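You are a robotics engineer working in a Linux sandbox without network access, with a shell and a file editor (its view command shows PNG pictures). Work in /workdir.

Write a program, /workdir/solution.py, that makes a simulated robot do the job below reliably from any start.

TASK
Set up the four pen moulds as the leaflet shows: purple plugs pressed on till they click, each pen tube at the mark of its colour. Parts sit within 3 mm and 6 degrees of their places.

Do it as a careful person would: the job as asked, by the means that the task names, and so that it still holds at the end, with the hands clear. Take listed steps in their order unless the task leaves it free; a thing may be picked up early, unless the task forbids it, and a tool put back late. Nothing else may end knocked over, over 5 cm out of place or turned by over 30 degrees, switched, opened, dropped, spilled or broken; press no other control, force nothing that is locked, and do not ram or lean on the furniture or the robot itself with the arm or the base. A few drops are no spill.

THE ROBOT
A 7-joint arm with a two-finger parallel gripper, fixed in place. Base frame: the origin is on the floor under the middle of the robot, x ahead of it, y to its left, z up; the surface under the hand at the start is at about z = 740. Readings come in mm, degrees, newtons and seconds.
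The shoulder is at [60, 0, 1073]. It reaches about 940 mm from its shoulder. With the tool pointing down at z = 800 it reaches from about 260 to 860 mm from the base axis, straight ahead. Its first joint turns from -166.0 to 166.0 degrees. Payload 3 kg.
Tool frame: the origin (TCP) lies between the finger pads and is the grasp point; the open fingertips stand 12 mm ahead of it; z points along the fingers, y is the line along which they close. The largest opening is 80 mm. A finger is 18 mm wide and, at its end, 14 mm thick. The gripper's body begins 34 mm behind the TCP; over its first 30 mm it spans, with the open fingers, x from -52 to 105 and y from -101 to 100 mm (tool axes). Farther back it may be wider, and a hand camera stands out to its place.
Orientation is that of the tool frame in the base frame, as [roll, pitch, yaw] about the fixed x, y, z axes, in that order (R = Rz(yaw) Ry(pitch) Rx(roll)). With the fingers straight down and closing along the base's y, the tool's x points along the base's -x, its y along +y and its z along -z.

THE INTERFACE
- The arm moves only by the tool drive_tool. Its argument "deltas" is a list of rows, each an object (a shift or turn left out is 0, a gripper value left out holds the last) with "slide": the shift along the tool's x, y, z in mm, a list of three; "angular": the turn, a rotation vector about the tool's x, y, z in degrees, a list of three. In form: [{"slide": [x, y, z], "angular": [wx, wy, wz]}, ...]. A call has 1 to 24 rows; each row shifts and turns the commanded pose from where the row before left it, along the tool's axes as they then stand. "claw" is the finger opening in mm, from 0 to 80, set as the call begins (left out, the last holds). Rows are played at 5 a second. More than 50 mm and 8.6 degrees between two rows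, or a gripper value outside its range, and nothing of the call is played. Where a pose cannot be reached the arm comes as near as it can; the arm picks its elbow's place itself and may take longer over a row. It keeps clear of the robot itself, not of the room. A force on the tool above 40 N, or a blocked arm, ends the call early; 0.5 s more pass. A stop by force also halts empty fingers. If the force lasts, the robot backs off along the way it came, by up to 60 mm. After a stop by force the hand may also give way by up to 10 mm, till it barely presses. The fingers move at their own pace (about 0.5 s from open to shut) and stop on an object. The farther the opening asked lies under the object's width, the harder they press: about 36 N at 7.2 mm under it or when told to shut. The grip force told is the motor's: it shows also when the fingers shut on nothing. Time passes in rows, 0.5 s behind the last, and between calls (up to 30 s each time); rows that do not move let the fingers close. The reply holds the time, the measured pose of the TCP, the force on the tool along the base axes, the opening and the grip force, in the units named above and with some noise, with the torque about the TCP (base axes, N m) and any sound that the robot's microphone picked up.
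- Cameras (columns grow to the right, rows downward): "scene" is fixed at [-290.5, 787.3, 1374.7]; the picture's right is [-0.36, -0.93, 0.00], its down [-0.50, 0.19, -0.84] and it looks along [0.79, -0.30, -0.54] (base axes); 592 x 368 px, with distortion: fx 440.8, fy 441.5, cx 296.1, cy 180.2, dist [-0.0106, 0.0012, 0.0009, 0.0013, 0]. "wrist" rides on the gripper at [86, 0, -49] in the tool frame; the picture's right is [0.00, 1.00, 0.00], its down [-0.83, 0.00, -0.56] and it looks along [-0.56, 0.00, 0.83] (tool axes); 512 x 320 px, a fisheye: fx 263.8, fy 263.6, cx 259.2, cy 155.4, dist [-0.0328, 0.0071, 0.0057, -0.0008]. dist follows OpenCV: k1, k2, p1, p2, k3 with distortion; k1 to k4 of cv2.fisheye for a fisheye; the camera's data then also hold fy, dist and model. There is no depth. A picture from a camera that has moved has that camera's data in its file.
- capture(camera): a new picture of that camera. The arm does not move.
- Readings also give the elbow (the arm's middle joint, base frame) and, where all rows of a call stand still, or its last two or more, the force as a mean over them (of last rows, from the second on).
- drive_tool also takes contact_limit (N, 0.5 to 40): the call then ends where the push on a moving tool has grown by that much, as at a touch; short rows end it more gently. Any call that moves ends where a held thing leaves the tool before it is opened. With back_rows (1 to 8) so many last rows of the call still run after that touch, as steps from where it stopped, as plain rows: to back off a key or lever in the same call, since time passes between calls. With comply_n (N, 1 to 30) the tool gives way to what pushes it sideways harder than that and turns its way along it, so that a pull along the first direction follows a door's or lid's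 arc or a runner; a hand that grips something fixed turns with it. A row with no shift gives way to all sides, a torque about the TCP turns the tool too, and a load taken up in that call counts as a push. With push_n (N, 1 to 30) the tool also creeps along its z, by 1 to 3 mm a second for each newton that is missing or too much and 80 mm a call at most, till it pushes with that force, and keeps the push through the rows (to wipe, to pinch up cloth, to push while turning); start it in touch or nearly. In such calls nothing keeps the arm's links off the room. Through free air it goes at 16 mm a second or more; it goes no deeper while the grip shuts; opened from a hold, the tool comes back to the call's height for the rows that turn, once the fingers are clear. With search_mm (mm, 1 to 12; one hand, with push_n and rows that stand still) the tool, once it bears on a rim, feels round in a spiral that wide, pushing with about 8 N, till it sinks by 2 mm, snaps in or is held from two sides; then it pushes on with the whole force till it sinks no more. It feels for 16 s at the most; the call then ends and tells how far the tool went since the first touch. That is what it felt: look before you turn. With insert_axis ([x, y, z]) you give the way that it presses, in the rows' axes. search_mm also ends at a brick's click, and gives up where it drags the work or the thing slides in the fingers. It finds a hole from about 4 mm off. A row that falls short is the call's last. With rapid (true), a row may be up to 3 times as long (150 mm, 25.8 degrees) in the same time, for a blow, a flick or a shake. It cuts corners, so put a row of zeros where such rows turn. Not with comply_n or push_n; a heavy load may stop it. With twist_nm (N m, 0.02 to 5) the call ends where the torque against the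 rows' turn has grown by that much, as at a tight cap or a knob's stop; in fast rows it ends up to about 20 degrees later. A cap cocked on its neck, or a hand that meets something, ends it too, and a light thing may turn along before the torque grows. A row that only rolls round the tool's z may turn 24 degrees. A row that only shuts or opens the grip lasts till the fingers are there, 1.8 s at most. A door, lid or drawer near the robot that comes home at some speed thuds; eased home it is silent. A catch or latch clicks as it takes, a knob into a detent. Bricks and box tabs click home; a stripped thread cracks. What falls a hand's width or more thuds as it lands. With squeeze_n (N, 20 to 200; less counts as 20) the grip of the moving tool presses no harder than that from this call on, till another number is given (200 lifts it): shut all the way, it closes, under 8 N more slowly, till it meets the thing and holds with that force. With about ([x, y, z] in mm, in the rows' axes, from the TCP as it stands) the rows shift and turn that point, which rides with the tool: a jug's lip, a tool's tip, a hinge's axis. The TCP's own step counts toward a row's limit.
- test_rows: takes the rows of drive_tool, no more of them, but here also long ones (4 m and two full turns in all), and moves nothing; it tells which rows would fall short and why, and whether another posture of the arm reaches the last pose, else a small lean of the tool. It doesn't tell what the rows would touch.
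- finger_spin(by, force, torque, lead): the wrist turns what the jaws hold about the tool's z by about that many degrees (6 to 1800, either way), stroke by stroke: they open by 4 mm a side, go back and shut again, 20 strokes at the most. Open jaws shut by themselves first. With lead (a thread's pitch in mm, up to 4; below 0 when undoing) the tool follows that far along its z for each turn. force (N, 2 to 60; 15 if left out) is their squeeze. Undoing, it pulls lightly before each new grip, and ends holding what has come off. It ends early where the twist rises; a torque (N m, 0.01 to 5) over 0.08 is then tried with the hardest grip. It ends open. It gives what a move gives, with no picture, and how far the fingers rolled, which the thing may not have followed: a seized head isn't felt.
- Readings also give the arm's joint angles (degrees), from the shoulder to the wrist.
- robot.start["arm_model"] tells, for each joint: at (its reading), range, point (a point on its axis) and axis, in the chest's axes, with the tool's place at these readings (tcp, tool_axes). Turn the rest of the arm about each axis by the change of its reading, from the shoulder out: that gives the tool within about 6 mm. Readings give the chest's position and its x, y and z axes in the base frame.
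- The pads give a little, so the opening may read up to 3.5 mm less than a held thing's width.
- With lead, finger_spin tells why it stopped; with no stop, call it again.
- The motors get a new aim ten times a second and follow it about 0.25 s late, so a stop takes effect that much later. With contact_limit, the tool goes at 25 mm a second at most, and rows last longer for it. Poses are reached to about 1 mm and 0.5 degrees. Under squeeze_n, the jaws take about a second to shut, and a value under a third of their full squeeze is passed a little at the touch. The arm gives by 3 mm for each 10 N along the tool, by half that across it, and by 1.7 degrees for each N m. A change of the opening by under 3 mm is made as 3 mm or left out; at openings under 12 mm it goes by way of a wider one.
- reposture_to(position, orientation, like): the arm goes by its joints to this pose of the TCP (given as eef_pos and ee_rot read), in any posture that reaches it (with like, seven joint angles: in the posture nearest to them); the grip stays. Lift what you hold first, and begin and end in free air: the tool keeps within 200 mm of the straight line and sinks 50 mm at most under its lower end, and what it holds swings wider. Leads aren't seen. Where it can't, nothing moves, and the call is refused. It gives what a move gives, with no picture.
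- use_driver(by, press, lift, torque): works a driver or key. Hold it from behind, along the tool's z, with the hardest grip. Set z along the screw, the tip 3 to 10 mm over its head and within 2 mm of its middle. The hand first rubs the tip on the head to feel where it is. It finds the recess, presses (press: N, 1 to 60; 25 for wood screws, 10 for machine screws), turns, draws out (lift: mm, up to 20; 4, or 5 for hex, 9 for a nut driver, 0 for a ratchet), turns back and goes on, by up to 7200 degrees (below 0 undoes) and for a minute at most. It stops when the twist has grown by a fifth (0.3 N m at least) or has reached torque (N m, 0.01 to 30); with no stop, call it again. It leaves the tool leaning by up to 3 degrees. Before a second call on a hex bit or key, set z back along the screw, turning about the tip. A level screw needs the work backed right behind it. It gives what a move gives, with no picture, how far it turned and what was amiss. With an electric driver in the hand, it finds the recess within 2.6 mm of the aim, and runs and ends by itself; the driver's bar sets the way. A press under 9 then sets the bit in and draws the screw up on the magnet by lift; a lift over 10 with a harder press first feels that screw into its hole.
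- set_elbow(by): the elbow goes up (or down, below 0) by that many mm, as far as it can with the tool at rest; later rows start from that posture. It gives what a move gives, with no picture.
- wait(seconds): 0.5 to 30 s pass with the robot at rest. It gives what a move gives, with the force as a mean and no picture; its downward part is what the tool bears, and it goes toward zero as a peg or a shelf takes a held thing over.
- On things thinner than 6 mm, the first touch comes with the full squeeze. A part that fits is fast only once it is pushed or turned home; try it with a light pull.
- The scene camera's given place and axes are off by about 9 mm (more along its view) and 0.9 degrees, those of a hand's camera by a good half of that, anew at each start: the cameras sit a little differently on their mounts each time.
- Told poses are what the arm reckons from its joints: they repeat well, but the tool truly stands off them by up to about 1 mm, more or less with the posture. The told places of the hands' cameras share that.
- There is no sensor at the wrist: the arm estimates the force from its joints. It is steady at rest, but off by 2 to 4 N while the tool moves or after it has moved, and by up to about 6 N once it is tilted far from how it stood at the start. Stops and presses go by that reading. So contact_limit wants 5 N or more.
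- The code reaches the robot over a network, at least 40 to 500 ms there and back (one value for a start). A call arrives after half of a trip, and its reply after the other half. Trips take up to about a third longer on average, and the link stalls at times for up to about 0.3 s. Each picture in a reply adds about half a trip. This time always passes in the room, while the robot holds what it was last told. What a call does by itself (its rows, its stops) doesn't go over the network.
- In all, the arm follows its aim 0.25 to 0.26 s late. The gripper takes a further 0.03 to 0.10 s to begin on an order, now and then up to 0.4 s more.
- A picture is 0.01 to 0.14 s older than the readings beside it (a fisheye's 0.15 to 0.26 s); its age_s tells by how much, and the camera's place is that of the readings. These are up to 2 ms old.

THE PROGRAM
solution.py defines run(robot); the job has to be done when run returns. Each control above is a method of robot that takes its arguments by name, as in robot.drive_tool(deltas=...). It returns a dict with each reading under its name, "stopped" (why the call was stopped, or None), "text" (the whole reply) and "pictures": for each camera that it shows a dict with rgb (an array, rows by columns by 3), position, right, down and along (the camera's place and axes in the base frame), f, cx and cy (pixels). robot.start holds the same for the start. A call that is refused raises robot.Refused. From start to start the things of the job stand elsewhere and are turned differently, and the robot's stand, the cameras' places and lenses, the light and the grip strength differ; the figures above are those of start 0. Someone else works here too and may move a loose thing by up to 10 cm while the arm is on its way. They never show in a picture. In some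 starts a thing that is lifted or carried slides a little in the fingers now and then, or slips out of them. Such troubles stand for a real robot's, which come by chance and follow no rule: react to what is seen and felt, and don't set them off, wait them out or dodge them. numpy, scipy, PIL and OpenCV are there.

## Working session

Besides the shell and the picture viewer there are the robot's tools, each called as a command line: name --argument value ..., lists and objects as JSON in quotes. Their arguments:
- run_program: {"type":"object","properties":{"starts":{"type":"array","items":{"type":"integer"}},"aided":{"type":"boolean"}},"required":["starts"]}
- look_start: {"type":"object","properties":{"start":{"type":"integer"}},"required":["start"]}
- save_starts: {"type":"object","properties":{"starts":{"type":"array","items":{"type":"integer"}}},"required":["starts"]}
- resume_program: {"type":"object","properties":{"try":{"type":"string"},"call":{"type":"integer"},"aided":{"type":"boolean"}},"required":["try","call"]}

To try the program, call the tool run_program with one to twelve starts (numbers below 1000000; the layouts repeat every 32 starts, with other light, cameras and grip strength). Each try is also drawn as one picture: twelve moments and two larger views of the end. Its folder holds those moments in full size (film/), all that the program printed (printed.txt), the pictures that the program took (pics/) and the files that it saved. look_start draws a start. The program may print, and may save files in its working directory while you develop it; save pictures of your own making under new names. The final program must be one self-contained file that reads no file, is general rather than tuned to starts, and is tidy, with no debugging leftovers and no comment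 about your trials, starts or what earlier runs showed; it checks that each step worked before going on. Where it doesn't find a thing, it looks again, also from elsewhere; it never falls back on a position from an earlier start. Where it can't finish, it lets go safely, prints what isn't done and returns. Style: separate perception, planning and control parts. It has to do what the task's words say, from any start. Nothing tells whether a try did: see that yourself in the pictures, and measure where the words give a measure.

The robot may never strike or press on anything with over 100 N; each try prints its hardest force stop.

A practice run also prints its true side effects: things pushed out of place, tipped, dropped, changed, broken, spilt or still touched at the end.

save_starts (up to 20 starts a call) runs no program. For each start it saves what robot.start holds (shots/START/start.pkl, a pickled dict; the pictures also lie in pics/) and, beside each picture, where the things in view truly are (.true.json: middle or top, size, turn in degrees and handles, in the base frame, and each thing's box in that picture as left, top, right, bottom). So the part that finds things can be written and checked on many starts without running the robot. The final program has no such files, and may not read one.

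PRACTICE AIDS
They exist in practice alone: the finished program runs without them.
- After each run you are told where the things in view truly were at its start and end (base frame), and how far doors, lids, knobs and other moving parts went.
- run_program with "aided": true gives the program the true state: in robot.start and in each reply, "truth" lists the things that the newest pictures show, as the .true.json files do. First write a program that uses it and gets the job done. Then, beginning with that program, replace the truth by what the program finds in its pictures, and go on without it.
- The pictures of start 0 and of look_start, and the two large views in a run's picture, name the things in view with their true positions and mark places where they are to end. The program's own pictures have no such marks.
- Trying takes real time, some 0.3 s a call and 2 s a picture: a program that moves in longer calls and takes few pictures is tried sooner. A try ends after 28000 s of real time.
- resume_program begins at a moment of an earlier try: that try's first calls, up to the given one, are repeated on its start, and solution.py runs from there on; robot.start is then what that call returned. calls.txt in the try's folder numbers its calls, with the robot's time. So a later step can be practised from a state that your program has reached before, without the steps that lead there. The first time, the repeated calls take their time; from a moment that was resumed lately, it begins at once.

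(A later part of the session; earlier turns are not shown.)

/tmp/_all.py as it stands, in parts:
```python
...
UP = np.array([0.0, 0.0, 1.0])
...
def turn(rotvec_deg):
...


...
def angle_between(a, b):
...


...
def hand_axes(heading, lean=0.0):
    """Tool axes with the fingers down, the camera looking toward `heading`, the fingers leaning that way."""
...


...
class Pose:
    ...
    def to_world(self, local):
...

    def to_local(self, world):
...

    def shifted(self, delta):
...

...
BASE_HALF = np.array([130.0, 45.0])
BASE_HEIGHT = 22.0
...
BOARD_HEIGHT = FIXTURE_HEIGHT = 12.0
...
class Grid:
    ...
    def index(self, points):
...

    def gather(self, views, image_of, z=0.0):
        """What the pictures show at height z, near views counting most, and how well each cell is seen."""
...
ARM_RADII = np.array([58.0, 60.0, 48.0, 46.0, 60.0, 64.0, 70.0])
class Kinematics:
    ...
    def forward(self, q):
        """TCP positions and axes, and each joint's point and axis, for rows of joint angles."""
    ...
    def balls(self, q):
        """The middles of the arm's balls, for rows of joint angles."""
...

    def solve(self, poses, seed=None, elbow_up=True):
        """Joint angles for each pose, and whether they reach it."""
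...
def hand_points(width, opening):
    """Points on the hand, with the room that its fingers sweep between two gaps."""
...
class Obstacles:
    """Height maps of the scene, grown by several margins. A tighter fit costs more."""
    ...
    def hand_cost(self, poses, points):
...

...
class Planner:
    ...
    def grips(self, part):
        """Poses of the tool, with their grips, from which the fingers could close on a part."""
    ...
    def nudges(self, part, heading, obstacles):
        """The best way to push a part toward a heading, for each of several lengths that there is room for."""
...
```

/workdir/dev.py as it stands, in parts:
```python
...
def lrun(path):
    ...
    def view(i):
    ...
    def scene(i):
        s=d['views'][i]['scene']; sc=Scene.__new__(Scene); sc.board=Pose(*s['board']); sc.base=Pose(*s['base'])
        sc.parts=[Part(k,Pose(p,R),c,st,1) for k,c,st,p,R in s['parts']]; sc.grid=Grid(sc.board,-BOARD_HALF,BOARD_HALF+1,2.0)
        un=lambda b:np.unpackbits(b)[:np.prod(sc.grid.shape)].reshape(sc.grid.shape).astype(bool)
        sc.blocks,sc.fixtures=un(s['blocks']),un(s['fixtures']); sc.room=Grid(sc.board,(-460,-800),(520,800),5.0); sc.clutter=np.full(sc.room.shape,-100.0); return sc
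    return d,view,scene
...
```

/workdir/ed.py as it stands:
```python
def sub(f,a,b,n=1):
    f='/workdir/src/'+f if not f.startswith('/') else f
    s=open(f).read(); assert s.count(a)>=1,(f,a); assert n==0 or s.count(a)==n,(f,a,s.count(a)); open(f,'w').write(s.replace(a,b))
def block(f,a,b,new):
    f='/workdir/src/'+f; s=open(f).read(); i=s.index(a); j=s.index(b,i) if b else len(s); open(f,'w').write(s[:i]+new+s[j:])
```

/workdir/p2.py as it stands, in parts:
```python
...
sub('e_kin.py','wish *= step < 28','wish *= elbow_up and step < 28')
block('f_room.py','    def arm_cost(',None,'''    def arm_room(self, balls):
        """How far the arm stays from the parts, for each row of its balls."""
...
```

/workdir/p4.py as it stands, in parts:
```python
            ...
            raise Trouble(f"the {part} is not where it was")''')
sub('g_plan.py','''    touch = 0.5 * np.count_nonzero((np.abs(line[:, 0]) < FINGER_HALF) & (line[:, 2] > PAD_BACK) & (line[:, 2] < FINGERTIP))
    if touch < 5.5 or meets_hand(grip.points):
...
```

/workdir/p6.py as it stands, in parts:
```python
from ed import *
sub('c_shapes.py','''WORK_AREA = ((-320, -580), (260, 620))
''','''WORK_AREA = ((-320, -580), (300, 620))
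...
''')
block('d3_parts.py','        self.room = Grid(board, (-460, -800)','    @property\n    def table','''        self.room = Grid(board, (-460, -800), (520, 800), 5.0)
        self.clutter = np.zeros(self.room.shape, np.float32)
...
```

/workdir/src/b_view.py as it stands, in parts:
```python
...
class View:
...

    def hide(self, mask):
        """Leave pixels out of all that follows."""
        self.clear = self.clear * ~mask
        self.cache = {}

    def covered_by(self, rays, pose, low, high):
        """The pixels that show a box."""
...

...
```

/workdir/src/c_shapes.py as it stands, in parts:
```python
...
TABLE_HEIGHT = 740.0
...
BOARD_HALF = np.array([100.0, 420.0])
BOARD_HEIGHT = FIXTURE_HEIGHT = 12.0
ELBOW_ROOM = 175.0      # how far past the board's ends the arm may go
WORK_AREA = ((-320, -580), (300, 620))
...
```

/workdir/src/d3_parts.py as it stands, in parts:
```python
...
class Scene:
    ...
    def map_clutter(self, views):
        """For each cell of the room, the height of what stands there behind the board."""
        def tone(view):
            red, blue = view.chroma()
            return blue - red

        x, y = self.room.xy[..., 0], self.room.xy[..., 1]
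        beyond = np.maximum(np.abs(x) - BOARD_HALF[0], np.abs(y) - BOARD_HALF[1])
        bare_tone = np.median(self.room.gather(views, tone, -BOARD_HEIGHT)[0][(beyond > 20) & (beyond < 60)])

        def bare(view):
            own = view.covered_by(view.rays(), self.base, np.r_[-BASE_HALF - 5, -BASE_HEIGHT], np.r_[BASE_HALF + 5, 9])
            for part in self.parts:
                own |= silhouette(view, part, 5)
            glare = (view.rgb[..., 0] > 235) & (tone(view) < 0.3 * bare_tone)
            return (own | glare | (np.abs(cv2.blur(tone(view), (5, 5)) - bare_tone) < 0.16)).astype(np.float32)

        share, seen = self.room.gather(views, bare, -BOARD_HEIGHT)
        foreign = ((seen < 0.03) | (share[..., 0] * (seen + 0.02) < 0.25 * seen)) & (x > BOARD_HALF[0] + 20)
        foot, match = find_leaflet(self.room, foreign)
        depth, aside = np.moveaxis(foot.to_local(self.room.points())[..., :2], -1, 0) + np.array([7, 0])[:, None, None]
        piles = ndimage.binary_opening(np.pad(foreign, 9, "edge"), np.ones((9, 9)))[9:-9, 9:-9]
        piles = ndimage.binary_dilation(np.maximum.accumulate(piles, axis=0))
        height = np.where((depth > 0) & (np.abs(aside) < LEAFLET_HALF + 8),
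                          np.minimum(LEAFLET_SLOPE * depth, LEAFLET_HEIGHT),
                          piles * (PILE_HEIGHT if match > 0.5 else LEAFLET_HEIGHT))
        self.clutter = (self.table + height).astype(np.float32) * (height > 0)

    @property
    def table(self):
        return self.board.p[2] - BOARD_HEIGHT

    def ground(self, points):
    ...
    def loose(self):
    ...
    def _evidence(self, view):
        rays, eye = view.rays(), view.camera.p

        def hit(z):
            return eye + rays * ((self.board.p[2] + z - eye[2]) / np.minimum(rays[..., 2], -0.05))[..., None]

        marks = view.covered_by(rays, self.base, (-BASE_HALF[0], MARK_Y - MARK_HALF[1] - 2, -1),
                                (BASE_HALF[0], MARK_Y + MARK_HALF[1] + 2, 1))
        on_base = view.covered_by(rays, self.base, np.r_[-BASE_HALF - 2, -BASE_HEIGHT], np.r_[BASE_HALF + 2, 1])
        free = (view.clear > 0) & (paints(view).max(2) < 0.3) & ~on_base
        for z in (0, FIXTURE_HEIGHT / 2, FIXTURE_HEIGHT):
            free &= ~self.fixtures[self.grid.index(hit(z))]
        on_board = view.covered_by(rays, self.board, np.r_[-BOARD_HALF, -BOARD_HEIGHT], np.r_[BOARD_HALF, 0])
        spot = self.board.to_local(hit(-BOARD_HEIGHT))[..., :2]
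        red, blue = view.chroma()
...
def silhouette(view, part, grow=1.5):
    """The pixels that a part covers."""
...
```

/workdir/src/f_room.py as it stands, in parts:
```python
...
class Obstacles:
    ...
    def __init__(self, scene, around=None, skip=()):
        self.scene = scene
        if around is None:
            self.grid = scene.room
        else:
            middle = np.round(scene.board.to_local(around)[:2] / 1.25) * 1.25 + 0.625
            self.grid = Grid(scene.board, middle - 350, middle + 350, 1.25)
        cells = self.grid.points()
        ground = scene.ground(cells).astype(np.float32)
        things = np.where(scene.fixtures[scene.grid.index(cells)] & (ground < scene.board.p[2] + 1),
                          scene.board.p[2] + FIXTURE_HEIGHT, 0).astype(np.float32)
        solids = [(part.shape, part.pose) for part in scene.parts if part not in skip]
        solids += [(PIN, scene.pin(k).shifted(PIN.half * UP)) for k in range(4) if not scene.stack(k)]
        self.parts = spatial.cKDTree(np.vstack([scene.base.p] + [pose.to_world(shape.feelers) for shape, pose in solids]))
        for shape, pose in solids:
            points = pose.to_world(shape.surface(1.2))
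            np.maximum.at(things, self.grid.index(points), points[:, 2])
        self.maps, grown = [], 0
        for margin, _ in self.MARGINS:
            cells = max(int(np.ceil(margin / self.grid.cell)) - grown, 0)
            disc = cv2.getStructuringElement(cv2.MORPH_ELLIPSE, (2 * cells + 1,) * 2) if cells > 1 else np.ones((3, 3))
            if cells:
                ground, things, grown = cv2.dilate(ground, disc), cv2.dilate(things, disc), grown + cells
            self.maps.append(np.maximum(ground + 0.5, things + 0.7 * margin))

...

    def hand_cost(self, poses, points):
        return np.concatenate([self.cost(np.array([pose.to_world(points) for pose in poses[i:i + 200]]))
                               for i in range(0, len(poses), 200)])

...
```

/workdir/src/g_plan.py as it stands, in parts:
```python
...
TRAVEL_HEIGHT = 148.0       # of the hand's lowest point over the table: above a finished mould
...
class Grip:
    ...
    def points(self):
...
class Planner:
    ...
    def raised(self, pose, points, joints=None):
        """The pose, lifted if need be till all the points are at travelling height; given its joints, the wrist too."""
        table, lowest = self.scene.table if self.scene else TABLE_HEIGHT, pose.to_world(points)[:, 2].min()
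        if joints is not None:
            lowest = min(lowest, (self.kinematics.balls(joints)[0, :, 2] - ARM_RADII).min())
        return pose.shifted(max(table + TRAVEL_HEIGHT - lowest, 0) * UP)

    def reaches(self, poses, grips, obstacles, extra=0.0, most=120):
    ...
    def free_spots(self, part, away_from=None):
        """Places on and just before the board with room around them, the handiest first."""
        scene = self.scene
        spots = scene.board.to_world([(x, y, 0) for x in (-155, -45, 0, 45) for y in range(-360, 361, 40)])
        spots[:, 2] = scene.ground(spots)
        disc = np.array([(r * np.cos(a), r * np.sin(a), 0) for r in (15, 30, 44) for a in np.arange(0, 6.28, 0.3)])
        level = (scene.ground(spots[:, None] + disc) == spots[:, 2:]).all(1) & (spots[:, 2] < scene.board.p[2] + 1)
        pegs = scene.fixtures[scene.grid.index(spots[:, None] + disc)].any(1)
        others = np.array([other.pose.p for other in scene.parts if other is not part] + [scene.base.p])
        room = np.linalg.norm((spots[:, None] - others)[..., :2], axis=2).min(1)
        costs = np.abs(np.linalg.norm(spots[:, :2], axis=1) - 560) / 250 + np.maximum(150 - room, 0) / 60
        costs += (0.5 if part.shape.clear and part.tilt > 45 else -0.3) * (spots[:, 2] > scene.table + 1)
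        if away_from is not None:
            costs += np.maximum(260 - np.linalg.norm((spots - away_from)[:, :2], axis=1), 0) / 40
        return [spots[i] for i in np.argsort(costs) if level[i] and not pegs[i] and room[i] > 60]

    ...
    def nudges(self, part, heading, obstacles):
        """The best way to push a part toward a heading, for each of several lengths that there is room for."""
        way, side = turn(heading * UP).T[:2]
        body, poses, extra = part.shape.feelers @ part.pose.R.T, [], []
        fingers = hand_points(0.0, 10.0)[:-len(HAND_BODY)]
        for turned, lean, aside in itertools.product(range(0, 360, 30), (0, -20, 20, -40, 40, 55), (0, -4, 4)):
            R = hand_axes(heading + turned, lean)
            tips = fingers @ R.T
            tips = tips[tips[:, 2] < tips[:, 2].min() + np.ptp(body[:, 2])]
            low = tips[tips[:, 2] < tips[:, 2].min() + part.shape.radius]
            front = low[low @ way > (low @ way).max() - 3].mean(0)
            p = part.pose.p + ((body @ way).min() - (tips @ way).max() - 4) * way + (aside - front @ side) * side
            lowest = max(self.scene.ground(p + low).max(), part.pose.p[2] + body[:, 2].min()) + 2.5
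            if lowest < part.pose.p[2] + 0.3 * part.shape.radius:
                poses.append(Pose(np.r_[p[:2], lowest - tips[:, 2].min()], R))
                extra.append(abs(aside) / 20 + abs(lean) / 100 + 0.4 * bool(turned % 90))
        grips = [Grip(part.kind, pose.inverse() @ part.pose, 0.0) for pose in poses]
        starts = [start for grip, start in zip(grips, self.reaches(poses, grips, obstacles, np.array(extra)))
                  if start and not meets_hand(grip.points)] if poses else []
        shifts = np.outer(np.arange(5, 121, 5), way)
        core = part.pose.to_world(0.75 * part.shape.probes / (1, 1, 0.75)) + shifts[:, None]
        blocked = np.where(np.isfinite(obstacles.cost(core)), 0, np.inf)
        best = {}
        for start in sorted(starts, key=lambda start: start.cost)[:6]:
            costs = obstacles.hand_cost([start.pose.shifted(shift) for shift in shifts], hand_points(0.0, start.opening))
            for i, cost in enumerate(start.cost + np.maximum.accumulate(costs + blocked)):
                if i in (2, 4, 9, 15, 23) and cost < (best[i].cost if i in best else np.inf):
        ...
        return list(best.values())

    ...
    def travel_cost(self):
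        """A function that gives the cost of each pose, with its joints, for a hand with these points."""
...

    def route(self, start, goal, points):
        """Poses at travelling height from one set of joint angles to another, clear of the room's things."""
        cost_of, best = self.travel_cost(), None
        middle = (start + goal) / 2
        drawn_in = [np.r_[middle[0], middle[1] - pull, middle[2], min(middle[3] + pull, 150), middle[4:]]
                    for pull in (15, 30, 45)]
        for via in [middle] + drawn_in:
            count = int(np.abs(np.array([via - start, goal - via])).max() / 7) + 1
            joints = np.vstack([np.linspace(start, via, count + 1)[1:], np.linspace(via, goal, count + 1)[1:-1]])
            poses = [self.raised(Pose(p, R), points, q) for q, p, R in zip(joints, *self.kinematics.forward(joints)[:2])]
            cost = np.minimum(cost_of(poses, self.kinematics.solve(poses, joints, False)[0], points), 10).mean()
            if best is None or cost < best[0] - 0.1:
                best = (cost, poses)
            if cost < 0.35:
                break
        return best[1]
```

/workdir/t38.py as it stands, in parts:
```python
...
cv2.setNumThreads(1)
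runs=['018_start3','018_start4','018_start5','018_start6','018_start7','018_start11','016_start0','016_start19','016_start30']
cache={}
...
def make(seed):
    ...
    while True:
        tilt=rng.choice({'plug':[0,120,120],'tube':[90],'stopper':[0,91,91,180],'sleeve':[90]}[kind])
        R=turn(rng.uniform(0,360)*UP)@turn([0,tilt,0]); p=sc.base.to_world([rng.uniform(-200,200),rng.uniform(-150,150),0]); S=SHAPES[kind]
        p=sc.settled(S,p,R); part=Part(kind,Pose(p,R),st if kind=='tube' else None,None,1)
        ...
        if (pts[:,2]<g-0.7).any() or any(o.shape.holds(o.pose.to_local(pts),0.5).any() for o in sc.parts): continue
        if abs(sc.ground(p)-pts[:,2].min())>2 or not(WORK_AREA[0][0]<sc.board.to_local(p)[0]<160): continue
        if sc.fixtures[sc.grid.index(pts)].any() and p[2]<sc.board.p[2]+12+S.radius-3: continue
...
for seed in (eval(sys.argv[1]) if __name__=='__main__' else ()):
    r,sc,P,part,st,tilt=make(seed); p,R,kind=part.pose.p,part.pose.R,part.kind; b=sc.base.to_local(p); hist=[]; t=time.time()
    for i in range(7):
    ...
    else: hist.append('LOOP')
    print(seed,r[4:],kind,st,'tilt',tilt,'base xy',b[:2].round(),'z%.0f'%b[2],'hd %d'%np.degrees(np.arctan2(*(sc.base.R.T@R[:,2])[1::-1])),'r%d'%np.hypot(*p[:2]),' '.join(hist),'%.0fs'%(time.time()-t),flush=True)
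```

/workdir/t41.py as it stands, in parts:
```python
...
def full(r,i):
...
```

View /workdir/v/a.png

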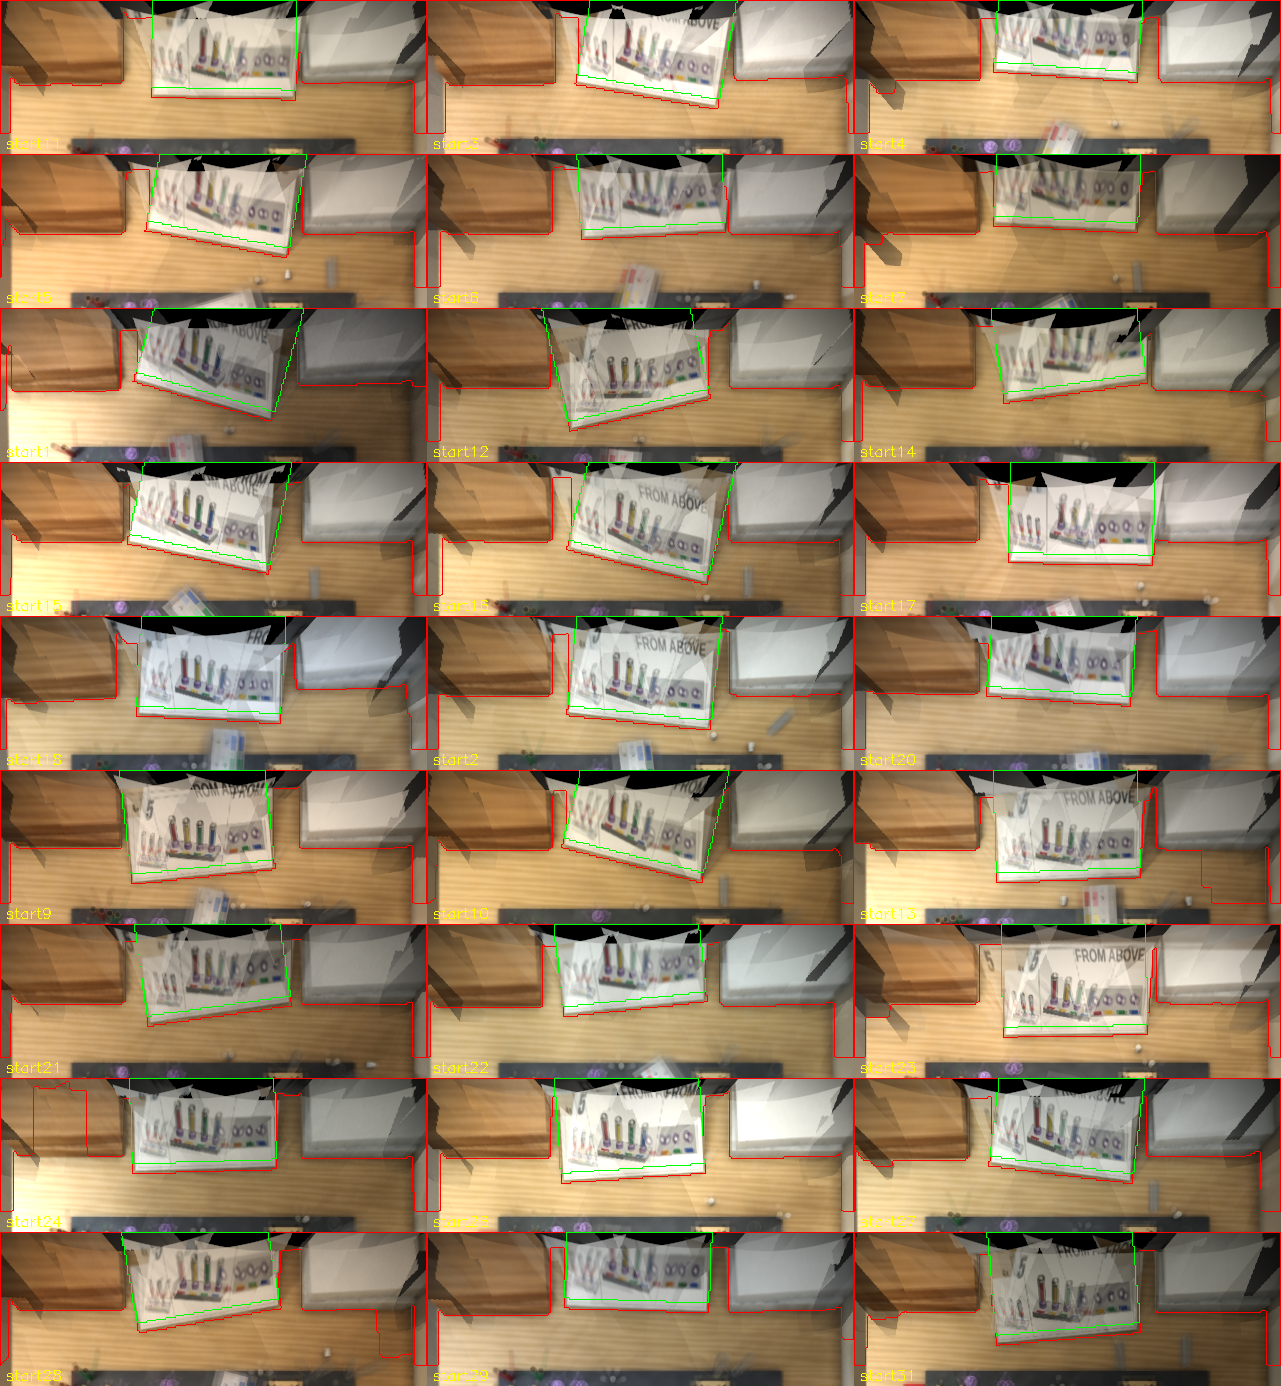

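View /workdir/v/b.png

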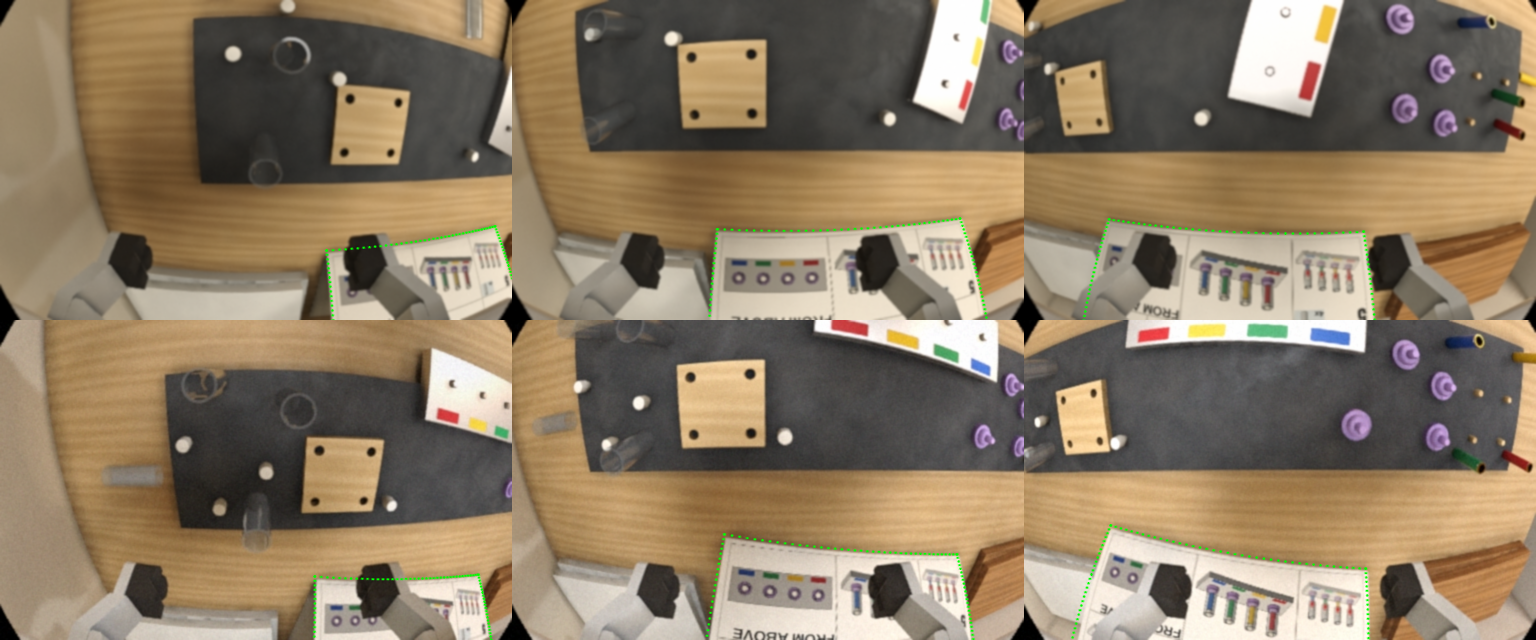

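```bash
cd /workdir; cat > p7.py <<'E'
from ed import *
sub('d3_parts.py','''            glare = (view.rgb[..., 0] > 235) & (tone(view) < 0.3 * bare_tone)
            return (own | glare | (np.abs(cv2.blur(tone(view), (5, 5)) - bare_tone) < 0.16)).astype(np.float32)
''','''            value = cv2.blur(tone(view), (5, 5))
            greyest = np.where(view.rgb[..., 0] > 235, 0.3, 0.5) * bare_tone
            return (own | (value > bare_tone - 0.15) & (value < greyest)).astype(np.float32)
''')
sub('d3_parts.py','''        depth, aside = np.moveaxis(foot.to_local(self.room.points())[..., :2], -1, 0) + np.array([7, 0])[:, None, None]
''','''        depth, aside, _ = np.moveaxis(foot.to_local(self.room.points()) + (7, 0, 0), -1, 0)
''')
sub('d3_parts.py','''        self.clutter = (self.table + height).astype(np.float32) * (height > 0)
''','''        self.clutter = (self.table + height).astype(np.float32) * (height > 0)

    def over_clutter(self, points):
        """How far the nearest of the points is above the clutter, which is taken a little wider for this."""
        return (points[:, 2] - cv2.dilate(self.clutter, np.ones((3, 3)))[self.room.index(points)]).min()
''')
sub('f_room.py','''                          scene.board.p[2] + FIXTURE_HEIGHT, 0).astype(np.float32)
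''','''                          scene.board.p[2] + FIXTURE_HEIGHT, scene.clutter[scene.room.index(cells)]).astype(np.float32)
''')
block('f_room.py','        scene = self.scene\n        cells = scene.room.index','    def hand_cost','''        board = self.scene.board
        beyond = np.abs((points - board.p) @ board.R[:, 1]).max(1) > BOARD_HALF[1] + ELBOW_ROOM
        return np.where(beyond, np.inf, cost)

''')
sub('c_shapes.py','ELBOW_ROOM = 175.0 ','ELBOW_ROOM = 165.0 ')
sub('g_plan.py','''        table, lowest = self.scene.table if self.scene else TABLE_HEIGHT, pose.to_world(points)[:, 2].min()
        if joints is not None:
            lowest = min(lowest, (self.kinematics.balls(joints)[0, :, 2] - ARM_RADII).min())
        return pose.shifted(max(table + TRAVEL_HEIGHT - lowest, 0) * UP)
''','''        table, lowest = self.scene.table if self.scene else TABLE_HEIGHT, pose.to_world(points)[:, 2].min()
        if joints is not None:
            lowest = min(lowest, (self.kinematics.balls(joints)[0, :, 2] - ARM_RADII).min())
        return pose.shifted(max(table + TRAVEL_HEIGHT - lowest, 0) * UP)
''')
block('g_plan.py','    def route(self, start, goal, points):',None,'''    def route(self, start, goal, points):
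        """Poses at travelling height from one set of joint angles to another, round or over the room's things."""
        cost_of, best = self.travel_cost(), None
        middle = (start + goal) / 2
        drawn_in = [np.r_[middle[0], middle[1] - pull, middle[2], min(middle[3] + pull, 150), middle[4:]]
                    for pull in (15, 30, 45)]
        for via in [middle] + drawn_in:
            count = int(np.abs(np.array([via - start, goal - via])).max() / 6) + 1
            joints = np.vstack([np.linspace(start, via, count + 1), np.linspace(via, goal, count + 1)[1:]])
            places = zip(*self.kinematics.forward(joints)[:2])
            poses = [self.raised(Pose(*place), points, q) for place, q in zip(places, joints)]
            lifts = [0] + [max(10 - self.scene.over_clutter(pose.to_world(points)), 0) if self.scene else 0
                           for pose in poses[1:-1]] + [0]
            lifts = ndimage.maximum_filter1d(lifts, 3)
            used = np.flatnonzero(np.r_[lifts[0], np.ones(len(poses) - 2), lifts[-1]])
            poses = [poses[i].shifted(lifts[i] * UP) for i in used]
            costs = cost_of(poses, self.kinematics.solve(poses, joints[used], False)[0], points)
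            cost = np.minimum(costs, 10).mean() + lifts.max() / 100
            if best is None or cost < best[0] - 0.1:
                best = (cost, poses)
            if cost < 0.35:
                break
        return best[1]
''')
sub('/workdir/dev.py','sc.clutter=np.full(sc.room.shape,-100.0)','sc.clutter=np.zeros(sc.room.shape,np.float32)')
E
python3 p7.py;  python3 t50.py $(ls runs | grep "^018\|^020\|^023" | grep -v "020_start1[03]") | awk '{printf "%s ", $NF}'; python3 t41.py 020_start2:103
```

```text
0.92 0.94 0.95 0.93 0.94 0.94 0.94 0.92 0.93 0.93 0.94 0.94 0.93 0.92 0.93 0.95 0.93 0.91 0.93 0.93 0.94 0.93 0.95 0.94 0.90 0.94 0.93 020_start2:103 None 2s
```

View /workdir/v/a.png

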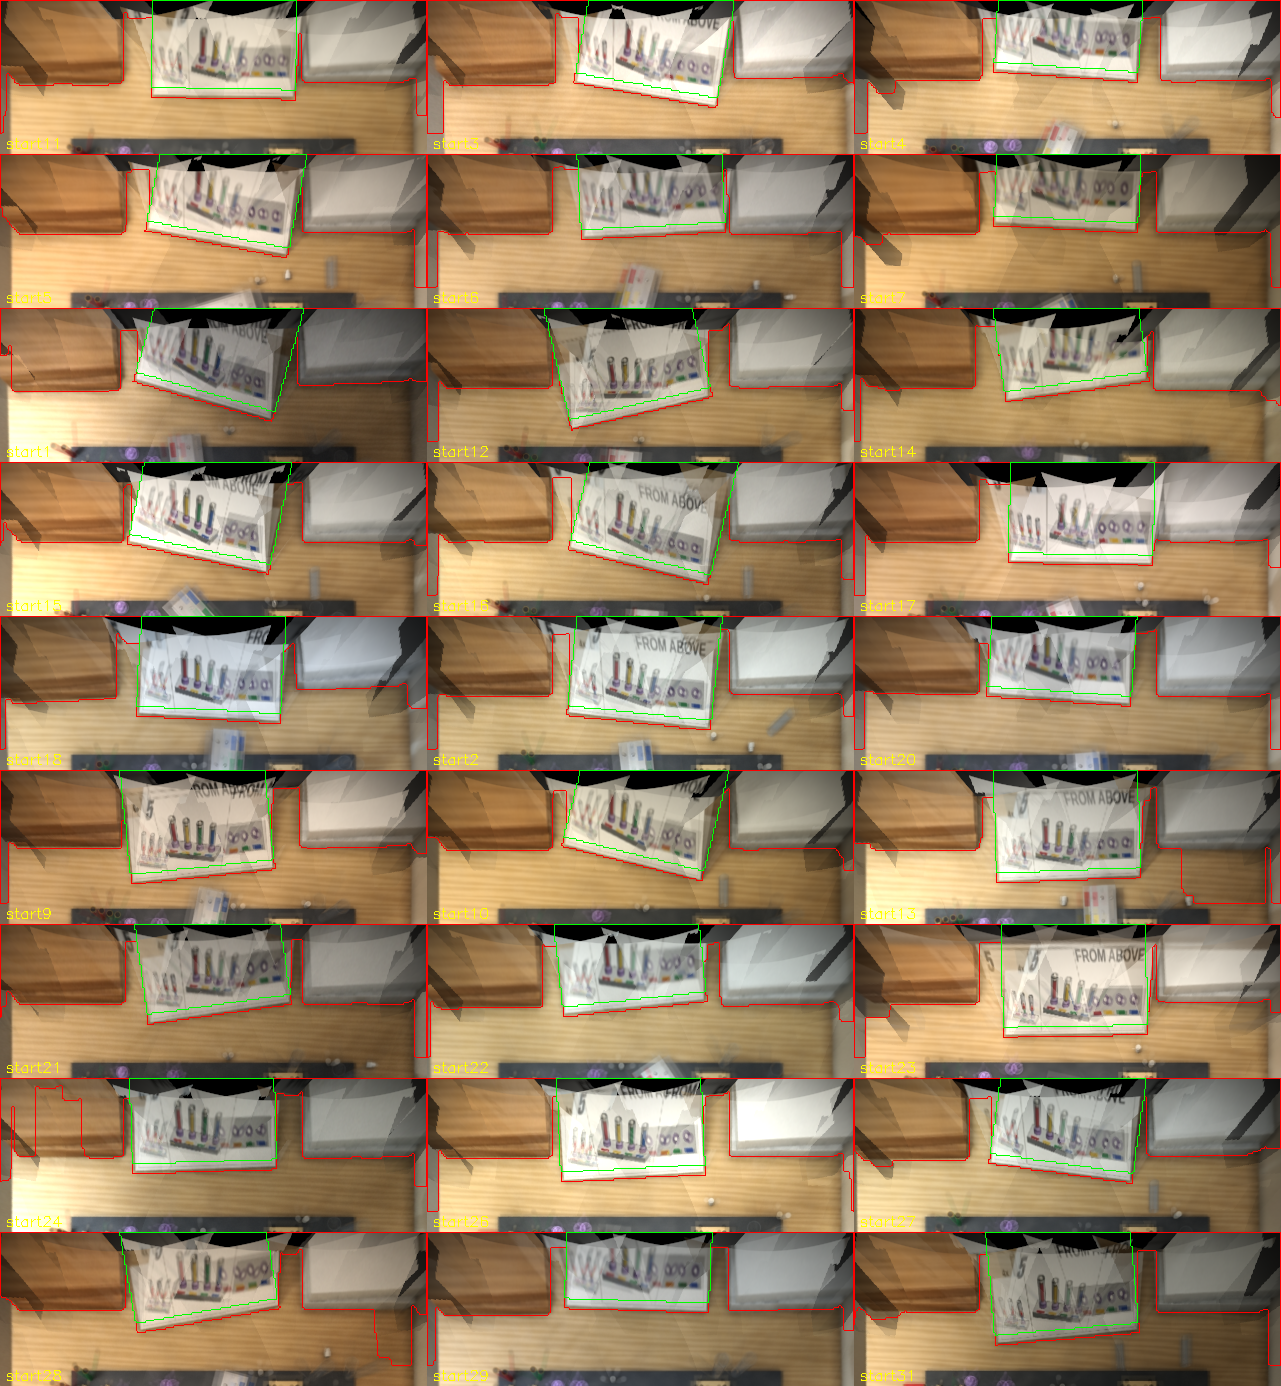

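```bash
cd /workdir; cat > p8.py <<'E'
from ed import *
sub('b_view.py','''    def hide(self, mask):''','''    def hits(self, rays, z):
        """Where each pixel's ray comes down to a height."""
        return self.camera.p + rays * ((z - self.camera.p[2]) / np.minimum(rays[..., 2], -0.05))[..., None]

    def hide(self, mask):''')
block('d3_parts.py','        def hit(z):','        marks = view','''        def hit(z):
            return view.hits(rays, self.board.p[2] + z)

''')
block('d3_parts.py','        x, y = self.room.xy[..., 0], self.room.xy[..., 1]\n','        share, seen','''        x = self.room.xy[..., 0]
        tones, seen = self.room.gather(views, tone, -BOARD_HEIGHT)
        strips = np.abs(np.abs(x[:, 0]) - BOARD_HALF[0] - 35) < 20
        table_tone = ndimage.median_filter(np.median(tones[strips, :, 0], 0), 41)       # along the board

        def bare(view):
            rays, value = view.rays(), cv2.blur(tone(view), (5, 5))
            own = view.covered_by(rays, self.base, np.r_[-BASE_HALF - 5, -BASE_HEIGHT], np.r_[BASE_HALF + 5, 9])
            for part in self.parts:
                own |= silhouette(view, part, 5)
            wanted = table_tone[self.room.index(view.hits(rays, self.table))[1]]
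            greyest = np.where(view.rgb[..., 0] > 235, 0.3, 0.5) * np.median(table_tone)
            return (own | (value > np.minimum(wanted, np.median(table_tone)) - 0.15) & (value < greyest)).astype(np.float32)

''')
E
python3 p8.py;  python3 t50.py 023_start13 020_start13 023_start28 023_start24 020_start1 020_start18 018_start4 020_start12 020_start2 023_start23 018_start6 023_start21| awk '{printf "%s ", $NF}'; cat > t51.py <<'E'
from t41 import *
d,view,sc,P=full('020_start2',103); part=[p for p in sc.loose() if p.kind=='stopper'][0]
print(sc.board.to_local(part.pose.p),sc.board.R.T@part.pose.axis,np.hypot(*part.pose.p[:2]))
ob=Obstacles(sc,part.pose.p,[part])
G=list(P.grips(part)); c=ob.hand_cost([p for p,g in G],hand_points(15.,21.)); print(len(G),np.isfinite(c).sum())
for (p,g),k in zip(G,c):
    if np.isfinite(k): print(g.slant,angle_between(p.axis,-UP),k)
for h in range(0,360,45): print(h,[(round(np.linalg.norm(n.shift)),round(n.cost,1),round(angle_between(n.start.pose.axis,-UP))) for n in P.nudges(part,sc.base.heading+h,ob)])
i,j=sc.room.index(part.pose.p); print(np.maximum(sc.clutter[i-8:i+18,j-12:j+10]-740,0).astype(int)[::-1,::-1])
E
python3 t51.py
```

```text
0.94 0.94 0.93 0.92 0.93 0.93 0.95 0.93 0.93 0.94 0.93 0.94 [ 220.32 -239.09   -4.52] [ 0.96 -0.29 -0.02] 825.5972341633274
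90 0
0 []
45 []
90 []
135 []
180 []
225 []
270 []
315 []
[[255 256 257 258 259 260   0   0   0   0   0   0   0   0   0  45  45  45  45  45  45  45]
 [245 246 247 248 249 250   0   0   0   0   0   0   0   0   0  45  45  45  45  45  45  45]
 [235 236 237 238 239 240   0   0   0   0   0   0   0   0   0   0  45  45  45  45  45  45]
 [225 226 227 228 229 230   0   0   0   0   0   0   0   0   0   0  45  45  45  45  45  45]
 [215 216 217 218 219 220   0   0   0   0   0   0   0   0   0   0   0  45  45  45  45  45]
 [205 206 207 208 209 210   0   0   0   0   0   0   0   0   0   0   0   0   0   0   0   0]
 [195 196 197 198 199 201   0   0   0   0   0   0   0   0   0   0   0   0   0   0   0   0]
 [185 186 187 188 190 191   0   0   0   0   0   0   0   0   0   0   0   0   0   0   0   0]
 [175 176 177 179 180 181   0   0   0   0   0   0   0   0   0   0   0   0   0   0   0   0]
 [165 166 168 169 170   0   0   0   0   0   0   0   0   0   0   0   0   0   0   0   0   0]
 [155 157 158 159 160   0   0   0   0   0   0   0   0   0   0   0   0   0   0   0   0   0]
 [146 147 148 149 150   0   0   0   0   0   0   0   0   0   0   0   0   0   0   0   0   0]
 [136 137 138 139 140   0   0   0   0   0   0   0   0   0   0   0   0   0   0   0   0   0]
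 [126 127 128 129 130   0   0   0   0   0   0   0   0   0   0   0   0   0   0   0   0   0]
 [116 117 118 119 120   0   0   0   0   0   0   0   0   0   0   0   0   0   0   0   0   0]
 [106 107 108 109 110   0   0   0   0   0   0   0   0   0   0   0   0   0   0   0   0   0]
 [ 96  97  98  99 100   0   0   0   0   0   0   0   0   0   0   0   0   0   0   0   0   0]
 [ 86  87  88  89  90   0   0   0   0   0   0   0   0   0   0   0   0   0   0   0   0   0]
 [ 76  77  78  79  80   0   0   0   0   0   0   0   0   0   0   0   0   0   0   0   0   0]
 [ 66  67  68  69   0   0   0   0   0   0   0   0   0   0   0   0   0   0   0   0   0   0]
 [ 56  57  58  59   0   0   0   0   0   0   0   0   0   0   0   0   0   0   0   0   0   0]
 [ 46  47  48  49   0   0   0   0   0   0   0   0   0   0   0   0   0   0   0   0   0   0]
 [ 36  37  38  39   0   0   0   0   0   0   0   0   0   0   0   0   0   0   0   0   0   0]
 [ 26  27  28  29   0   0   0   0   0   0   0   0   0   0   0   0   0   0   0   0   0   0]
 [ 16  17  18  19   0   0   0   0   0   0   0   0   0   0   0   0   0   0   0   0   0   0]
 [  6   7   8   9   0   0   0   0   0   0   0   0   0   0   0   0   0   0   0   0   0   0]]
```

View /workdir/v/a.png

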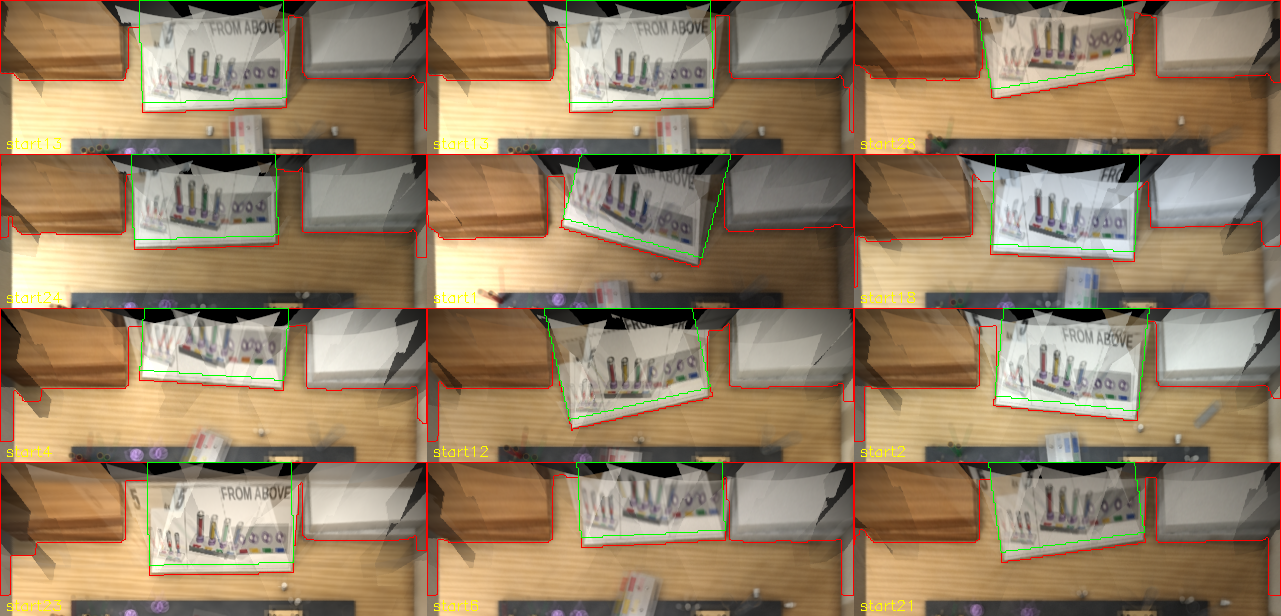

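```bash
cd /workdir; cat > p9.py <<'E'
from ed import *
sub('g_plan.py','''        for turned, lean, aside in itertools.product(range(0, 360, 30), (0, -20, 20, -40, 40, 55), (0, -4, 4)):
            R = hand_axes(heading + turned, lean)
''','''        for turned, lean, roll, aside in itertools.product(range(0, 360, 30), (0, -20, 20, -40, 40, 55), (0, -16, 16),
                                                           (0, -4, 4)):
            R = hand_axes(heading + turned, lean) @ turn([roll, 0, 0])
''')
sub('g_plan.py','extra.append(abs(aside) / 20 + abs(lean) / 100 + 0.4 * bool(turned % 90))','extra.append(abs(aside) / 20 + abs(lean) / 100 + abs(roll) / 50 + 0.4 * bool(turned % 90))')
E
python3 p9.py; python3 t51.py | head -10;  python3 t41.py 020_start2:103
python3 - <<'E'
s=open('/workdir/t38.py').read()
s=s.replace("runs=['018_start3','018_start4','018_start5','018_start6','018_start7','018_start11','016_start0','016_start19','016_start30']","runs=['020_start2','023_start13','023_start23','020_start9','020_start16','023_start31','018_start5','023_start10','020_start17']")
s=s.replace("p=sc.base.to_world([rng.uniform(-200,200),rng.uniform(-150,150),0])","p=sc.board.to_world([rng.uniform(105,280),rng.uniform(-480,480),0])")
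s=s.replace("<160): continue","<360): continue\n        if cv2.erode(sc.clutter,np.ones((3,3)))[sc.room.index(pts)].max()>0: continue")
s=s.replace("b=sc.base.to_local(p)","b=sc.board.to_local(p)").replace("'base xy'","'board xy'").replace("sc.base.R.T@R","sc.board.R.T@R")
open('/workdir/t52.py','w').write(s)
E
(python3 t52.py "range(0,120,2)" > /tmp/a.txt &  python3 t52.py "range(1,120,2)" > /tmp/b.txt; wait); cat /tmp/a.txt /tmp/b.txt | grep -c mount;  cat /tmp/a.txt /tmp/b.txt | grep -v mount | sort -k1n
```

```text
[ 220.32 -239.09   -4.52] [ 0.96 -0.29 -0.02] 825.5972341633274
90 0
0 []
45 [(15, np.float64(2.0), 43)]
90 []
135 []
180 []
225 []
270 []
315 []
020_start2:103 None 3s
75
1 start13 tube 2 tilt 90 board xy [130. 431.] z-4 hd -62 r899 nudge120 nudge15 NONE 11s
2 start23 sleeve 1 tilt 90 board xy [ 247. -392.] z3 hd 107 r1006 NONE 3s
3 start9 sleeve 0 tilt 90 board xy [ 234. -371.] z3 hd 57 r972 NONE 4s
7 start10 sleeve 2 tilt 90 board xy [ 241. -264.] z3 hd -81 r1029 NONE 3s
10 start13 sleeve 3 tilt 90 board xy [179. 439.] z3 hd -101 r946 nudge80 NONE 9s
13 start16 sleeve 3 tilt 90 board xy [ 247. -401.] z3 hd 103 r961 nudge50 NONE 7s
14 start31 plug 3 tilt 120 board xy [ 236. -419.] z-0 hd -153 r936 nudge25 NONE 9s
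19 start13 stopper 1 tilt 91 board xy [ 116. -182.] z-4 hd 53 r790 NONE 2s
21 start9 tube 3 tilt 90 board xy [ 229. -394.] z-4 hd -142 r982 NONE 3s
25 start10 stopper 0 tilt 180 board xy [ 169. -478.] z0 hd 32 r1072 NONE 5s
26 start17 sleeve 1 tilt 90 board xy [ 202. -311.] z3 hd 60 r948 nudge50 NONE 8s
30 start9 plug 0 tilt 120 board xy [209. 271.] z-0 hd 32 r761 NONE 3s
34 start10 plug 0 tilt 120 board xy [259. 384.] z-0 hd -121 r994 NONE 3s
39 start9 sleeve 2 tilt 90 board xy [ 243. -335.] z3 hd -151 r959 NONE 4s
43 start10 stopper 2 tilt 0 board xy [ 237. -227.] z0 hd 0 r1011 NONE 4s
44 start17 stopper 0 tilt 180 board xy [ 275. -324.] z0 hd 146 r1019 NONE 4s
46 start13 stopper 3 tilt 0 board xy [214. 417.] z0 hd 0 r967 NONE 6s
48 start9 plug 1 tilt 120 board xy [ 123. -398.] z-0 hd 75 r903 nudge120 NONE 10s
50 start31 sleeve 3 tilt 90 board xy [201. 455.] z3 hd -59 r929 nudge50 NONE 13s
52 start10 sleeve 2 tilt 90 board xy [ 196. -474.] z3 hd 161 r1091 NONE 4s
56 start23 tube 2 tilt 90 board xy [277. 216.] z-4 hd 6 r885 NONE 2s
60 start5 plug 1 tilt 0 board xy [ 224. -460.] z5 hd 0 r945 nudge49 NONE 10s
61 start10 tube 1 tilt 90 board xy [222. 201.] z-4 hd -127 r929 nudge50 NONE 7s
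63 start2 tube 2 tilt 90 board xy [ 135. -127.] z-4 hd 72 r711 nudge50 nudge14 NONE 10s
69 start5 plug 2 tilt 120 board xy [234. -22.] z-0 hd -48 r839 NONE 3s
70 start10 stopper 1 tilt 91 board xy [274. 231.] z-4 hd 70 r983 NONE 3s
71 start17 sleeve 1 tilt 90 board xy [ 209. -443.] z3 hd 72 r1016 NONE 4s
73 start13 sleeve 1 tilt 90 board xy [152. 466.] z3 hd 64 r936 nudge80 NONE 10s
76 start16 stopper 3 tilt 91 board xy [ 231. -405.] z-4 hd -114 r949 NONE 4s
77 start31 plug 3 tilt 120 board xy [ 245. -393.] z-0 hd 140 r934 nudge15 NONE 8s
79 start10 plug 3 tilt 0 board xy [ 189. -120.] z5 hd 0 r931 NONE 4s
81 start2 plug 1 tilt 120 board xy [141. -48.] z-0 hd -85 r702 NONE 4s
84 start9 stopper 2 tilt 0 board xy [ 260. -262.] z0 hd 0 r934 nudge119 NONE 13s
86 start31 sleeve 2 tilt 90 board xy [244. 441.] z3 hd 132 r960 NONE 3s
88 start10 stopper 0 tilt 180 board xy [226. 156.] z0 hd -157 r931 nudge25 NONE 15s
89 start17 sleeve 2 tilt 90 board xy [ 233. -461.] z3 hd -82 r1046 NONE 3s
92 start23 tube 2 tilt 90 board xy [ 255. -446.] z-4 hd 13 r1042 NONE 3s
93 start9 sleeve 3 tilt 90 board xy [ 239. -449.] z3 hd 158 r1024 NONE 4s
97 start10 plug 2 tilt 120 board xy [ 111. -433.] z-0 hd -136 r998 NONE 4s
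101 start23 tube 3 tilt 90 board xy [266. 355.] z-4 hd 105 r898 NONE 2s
106 start10 stopper 3 tilt 91 board xy [186. 446.] z-4 hd 0 r942 nudge50 NONE 10s
112 start16 plug 0 tilt 0 board xy [244. 465.] z5 hd 0 r949 nudge49 NONE 9s
115 start10 stopper 2 tilt 0 board xy [ 249. -479.] z0 hd 0 r1138 NONE 5s
118 start13 tube 3 tilt 90 board xy [ 154. -273.] z-4 hd -67 r851 NONE 3s
119 start23 tube 3 tilt 90 board xy [ 248. -342.] z-4 hd -96 r981 NONE 3s
```

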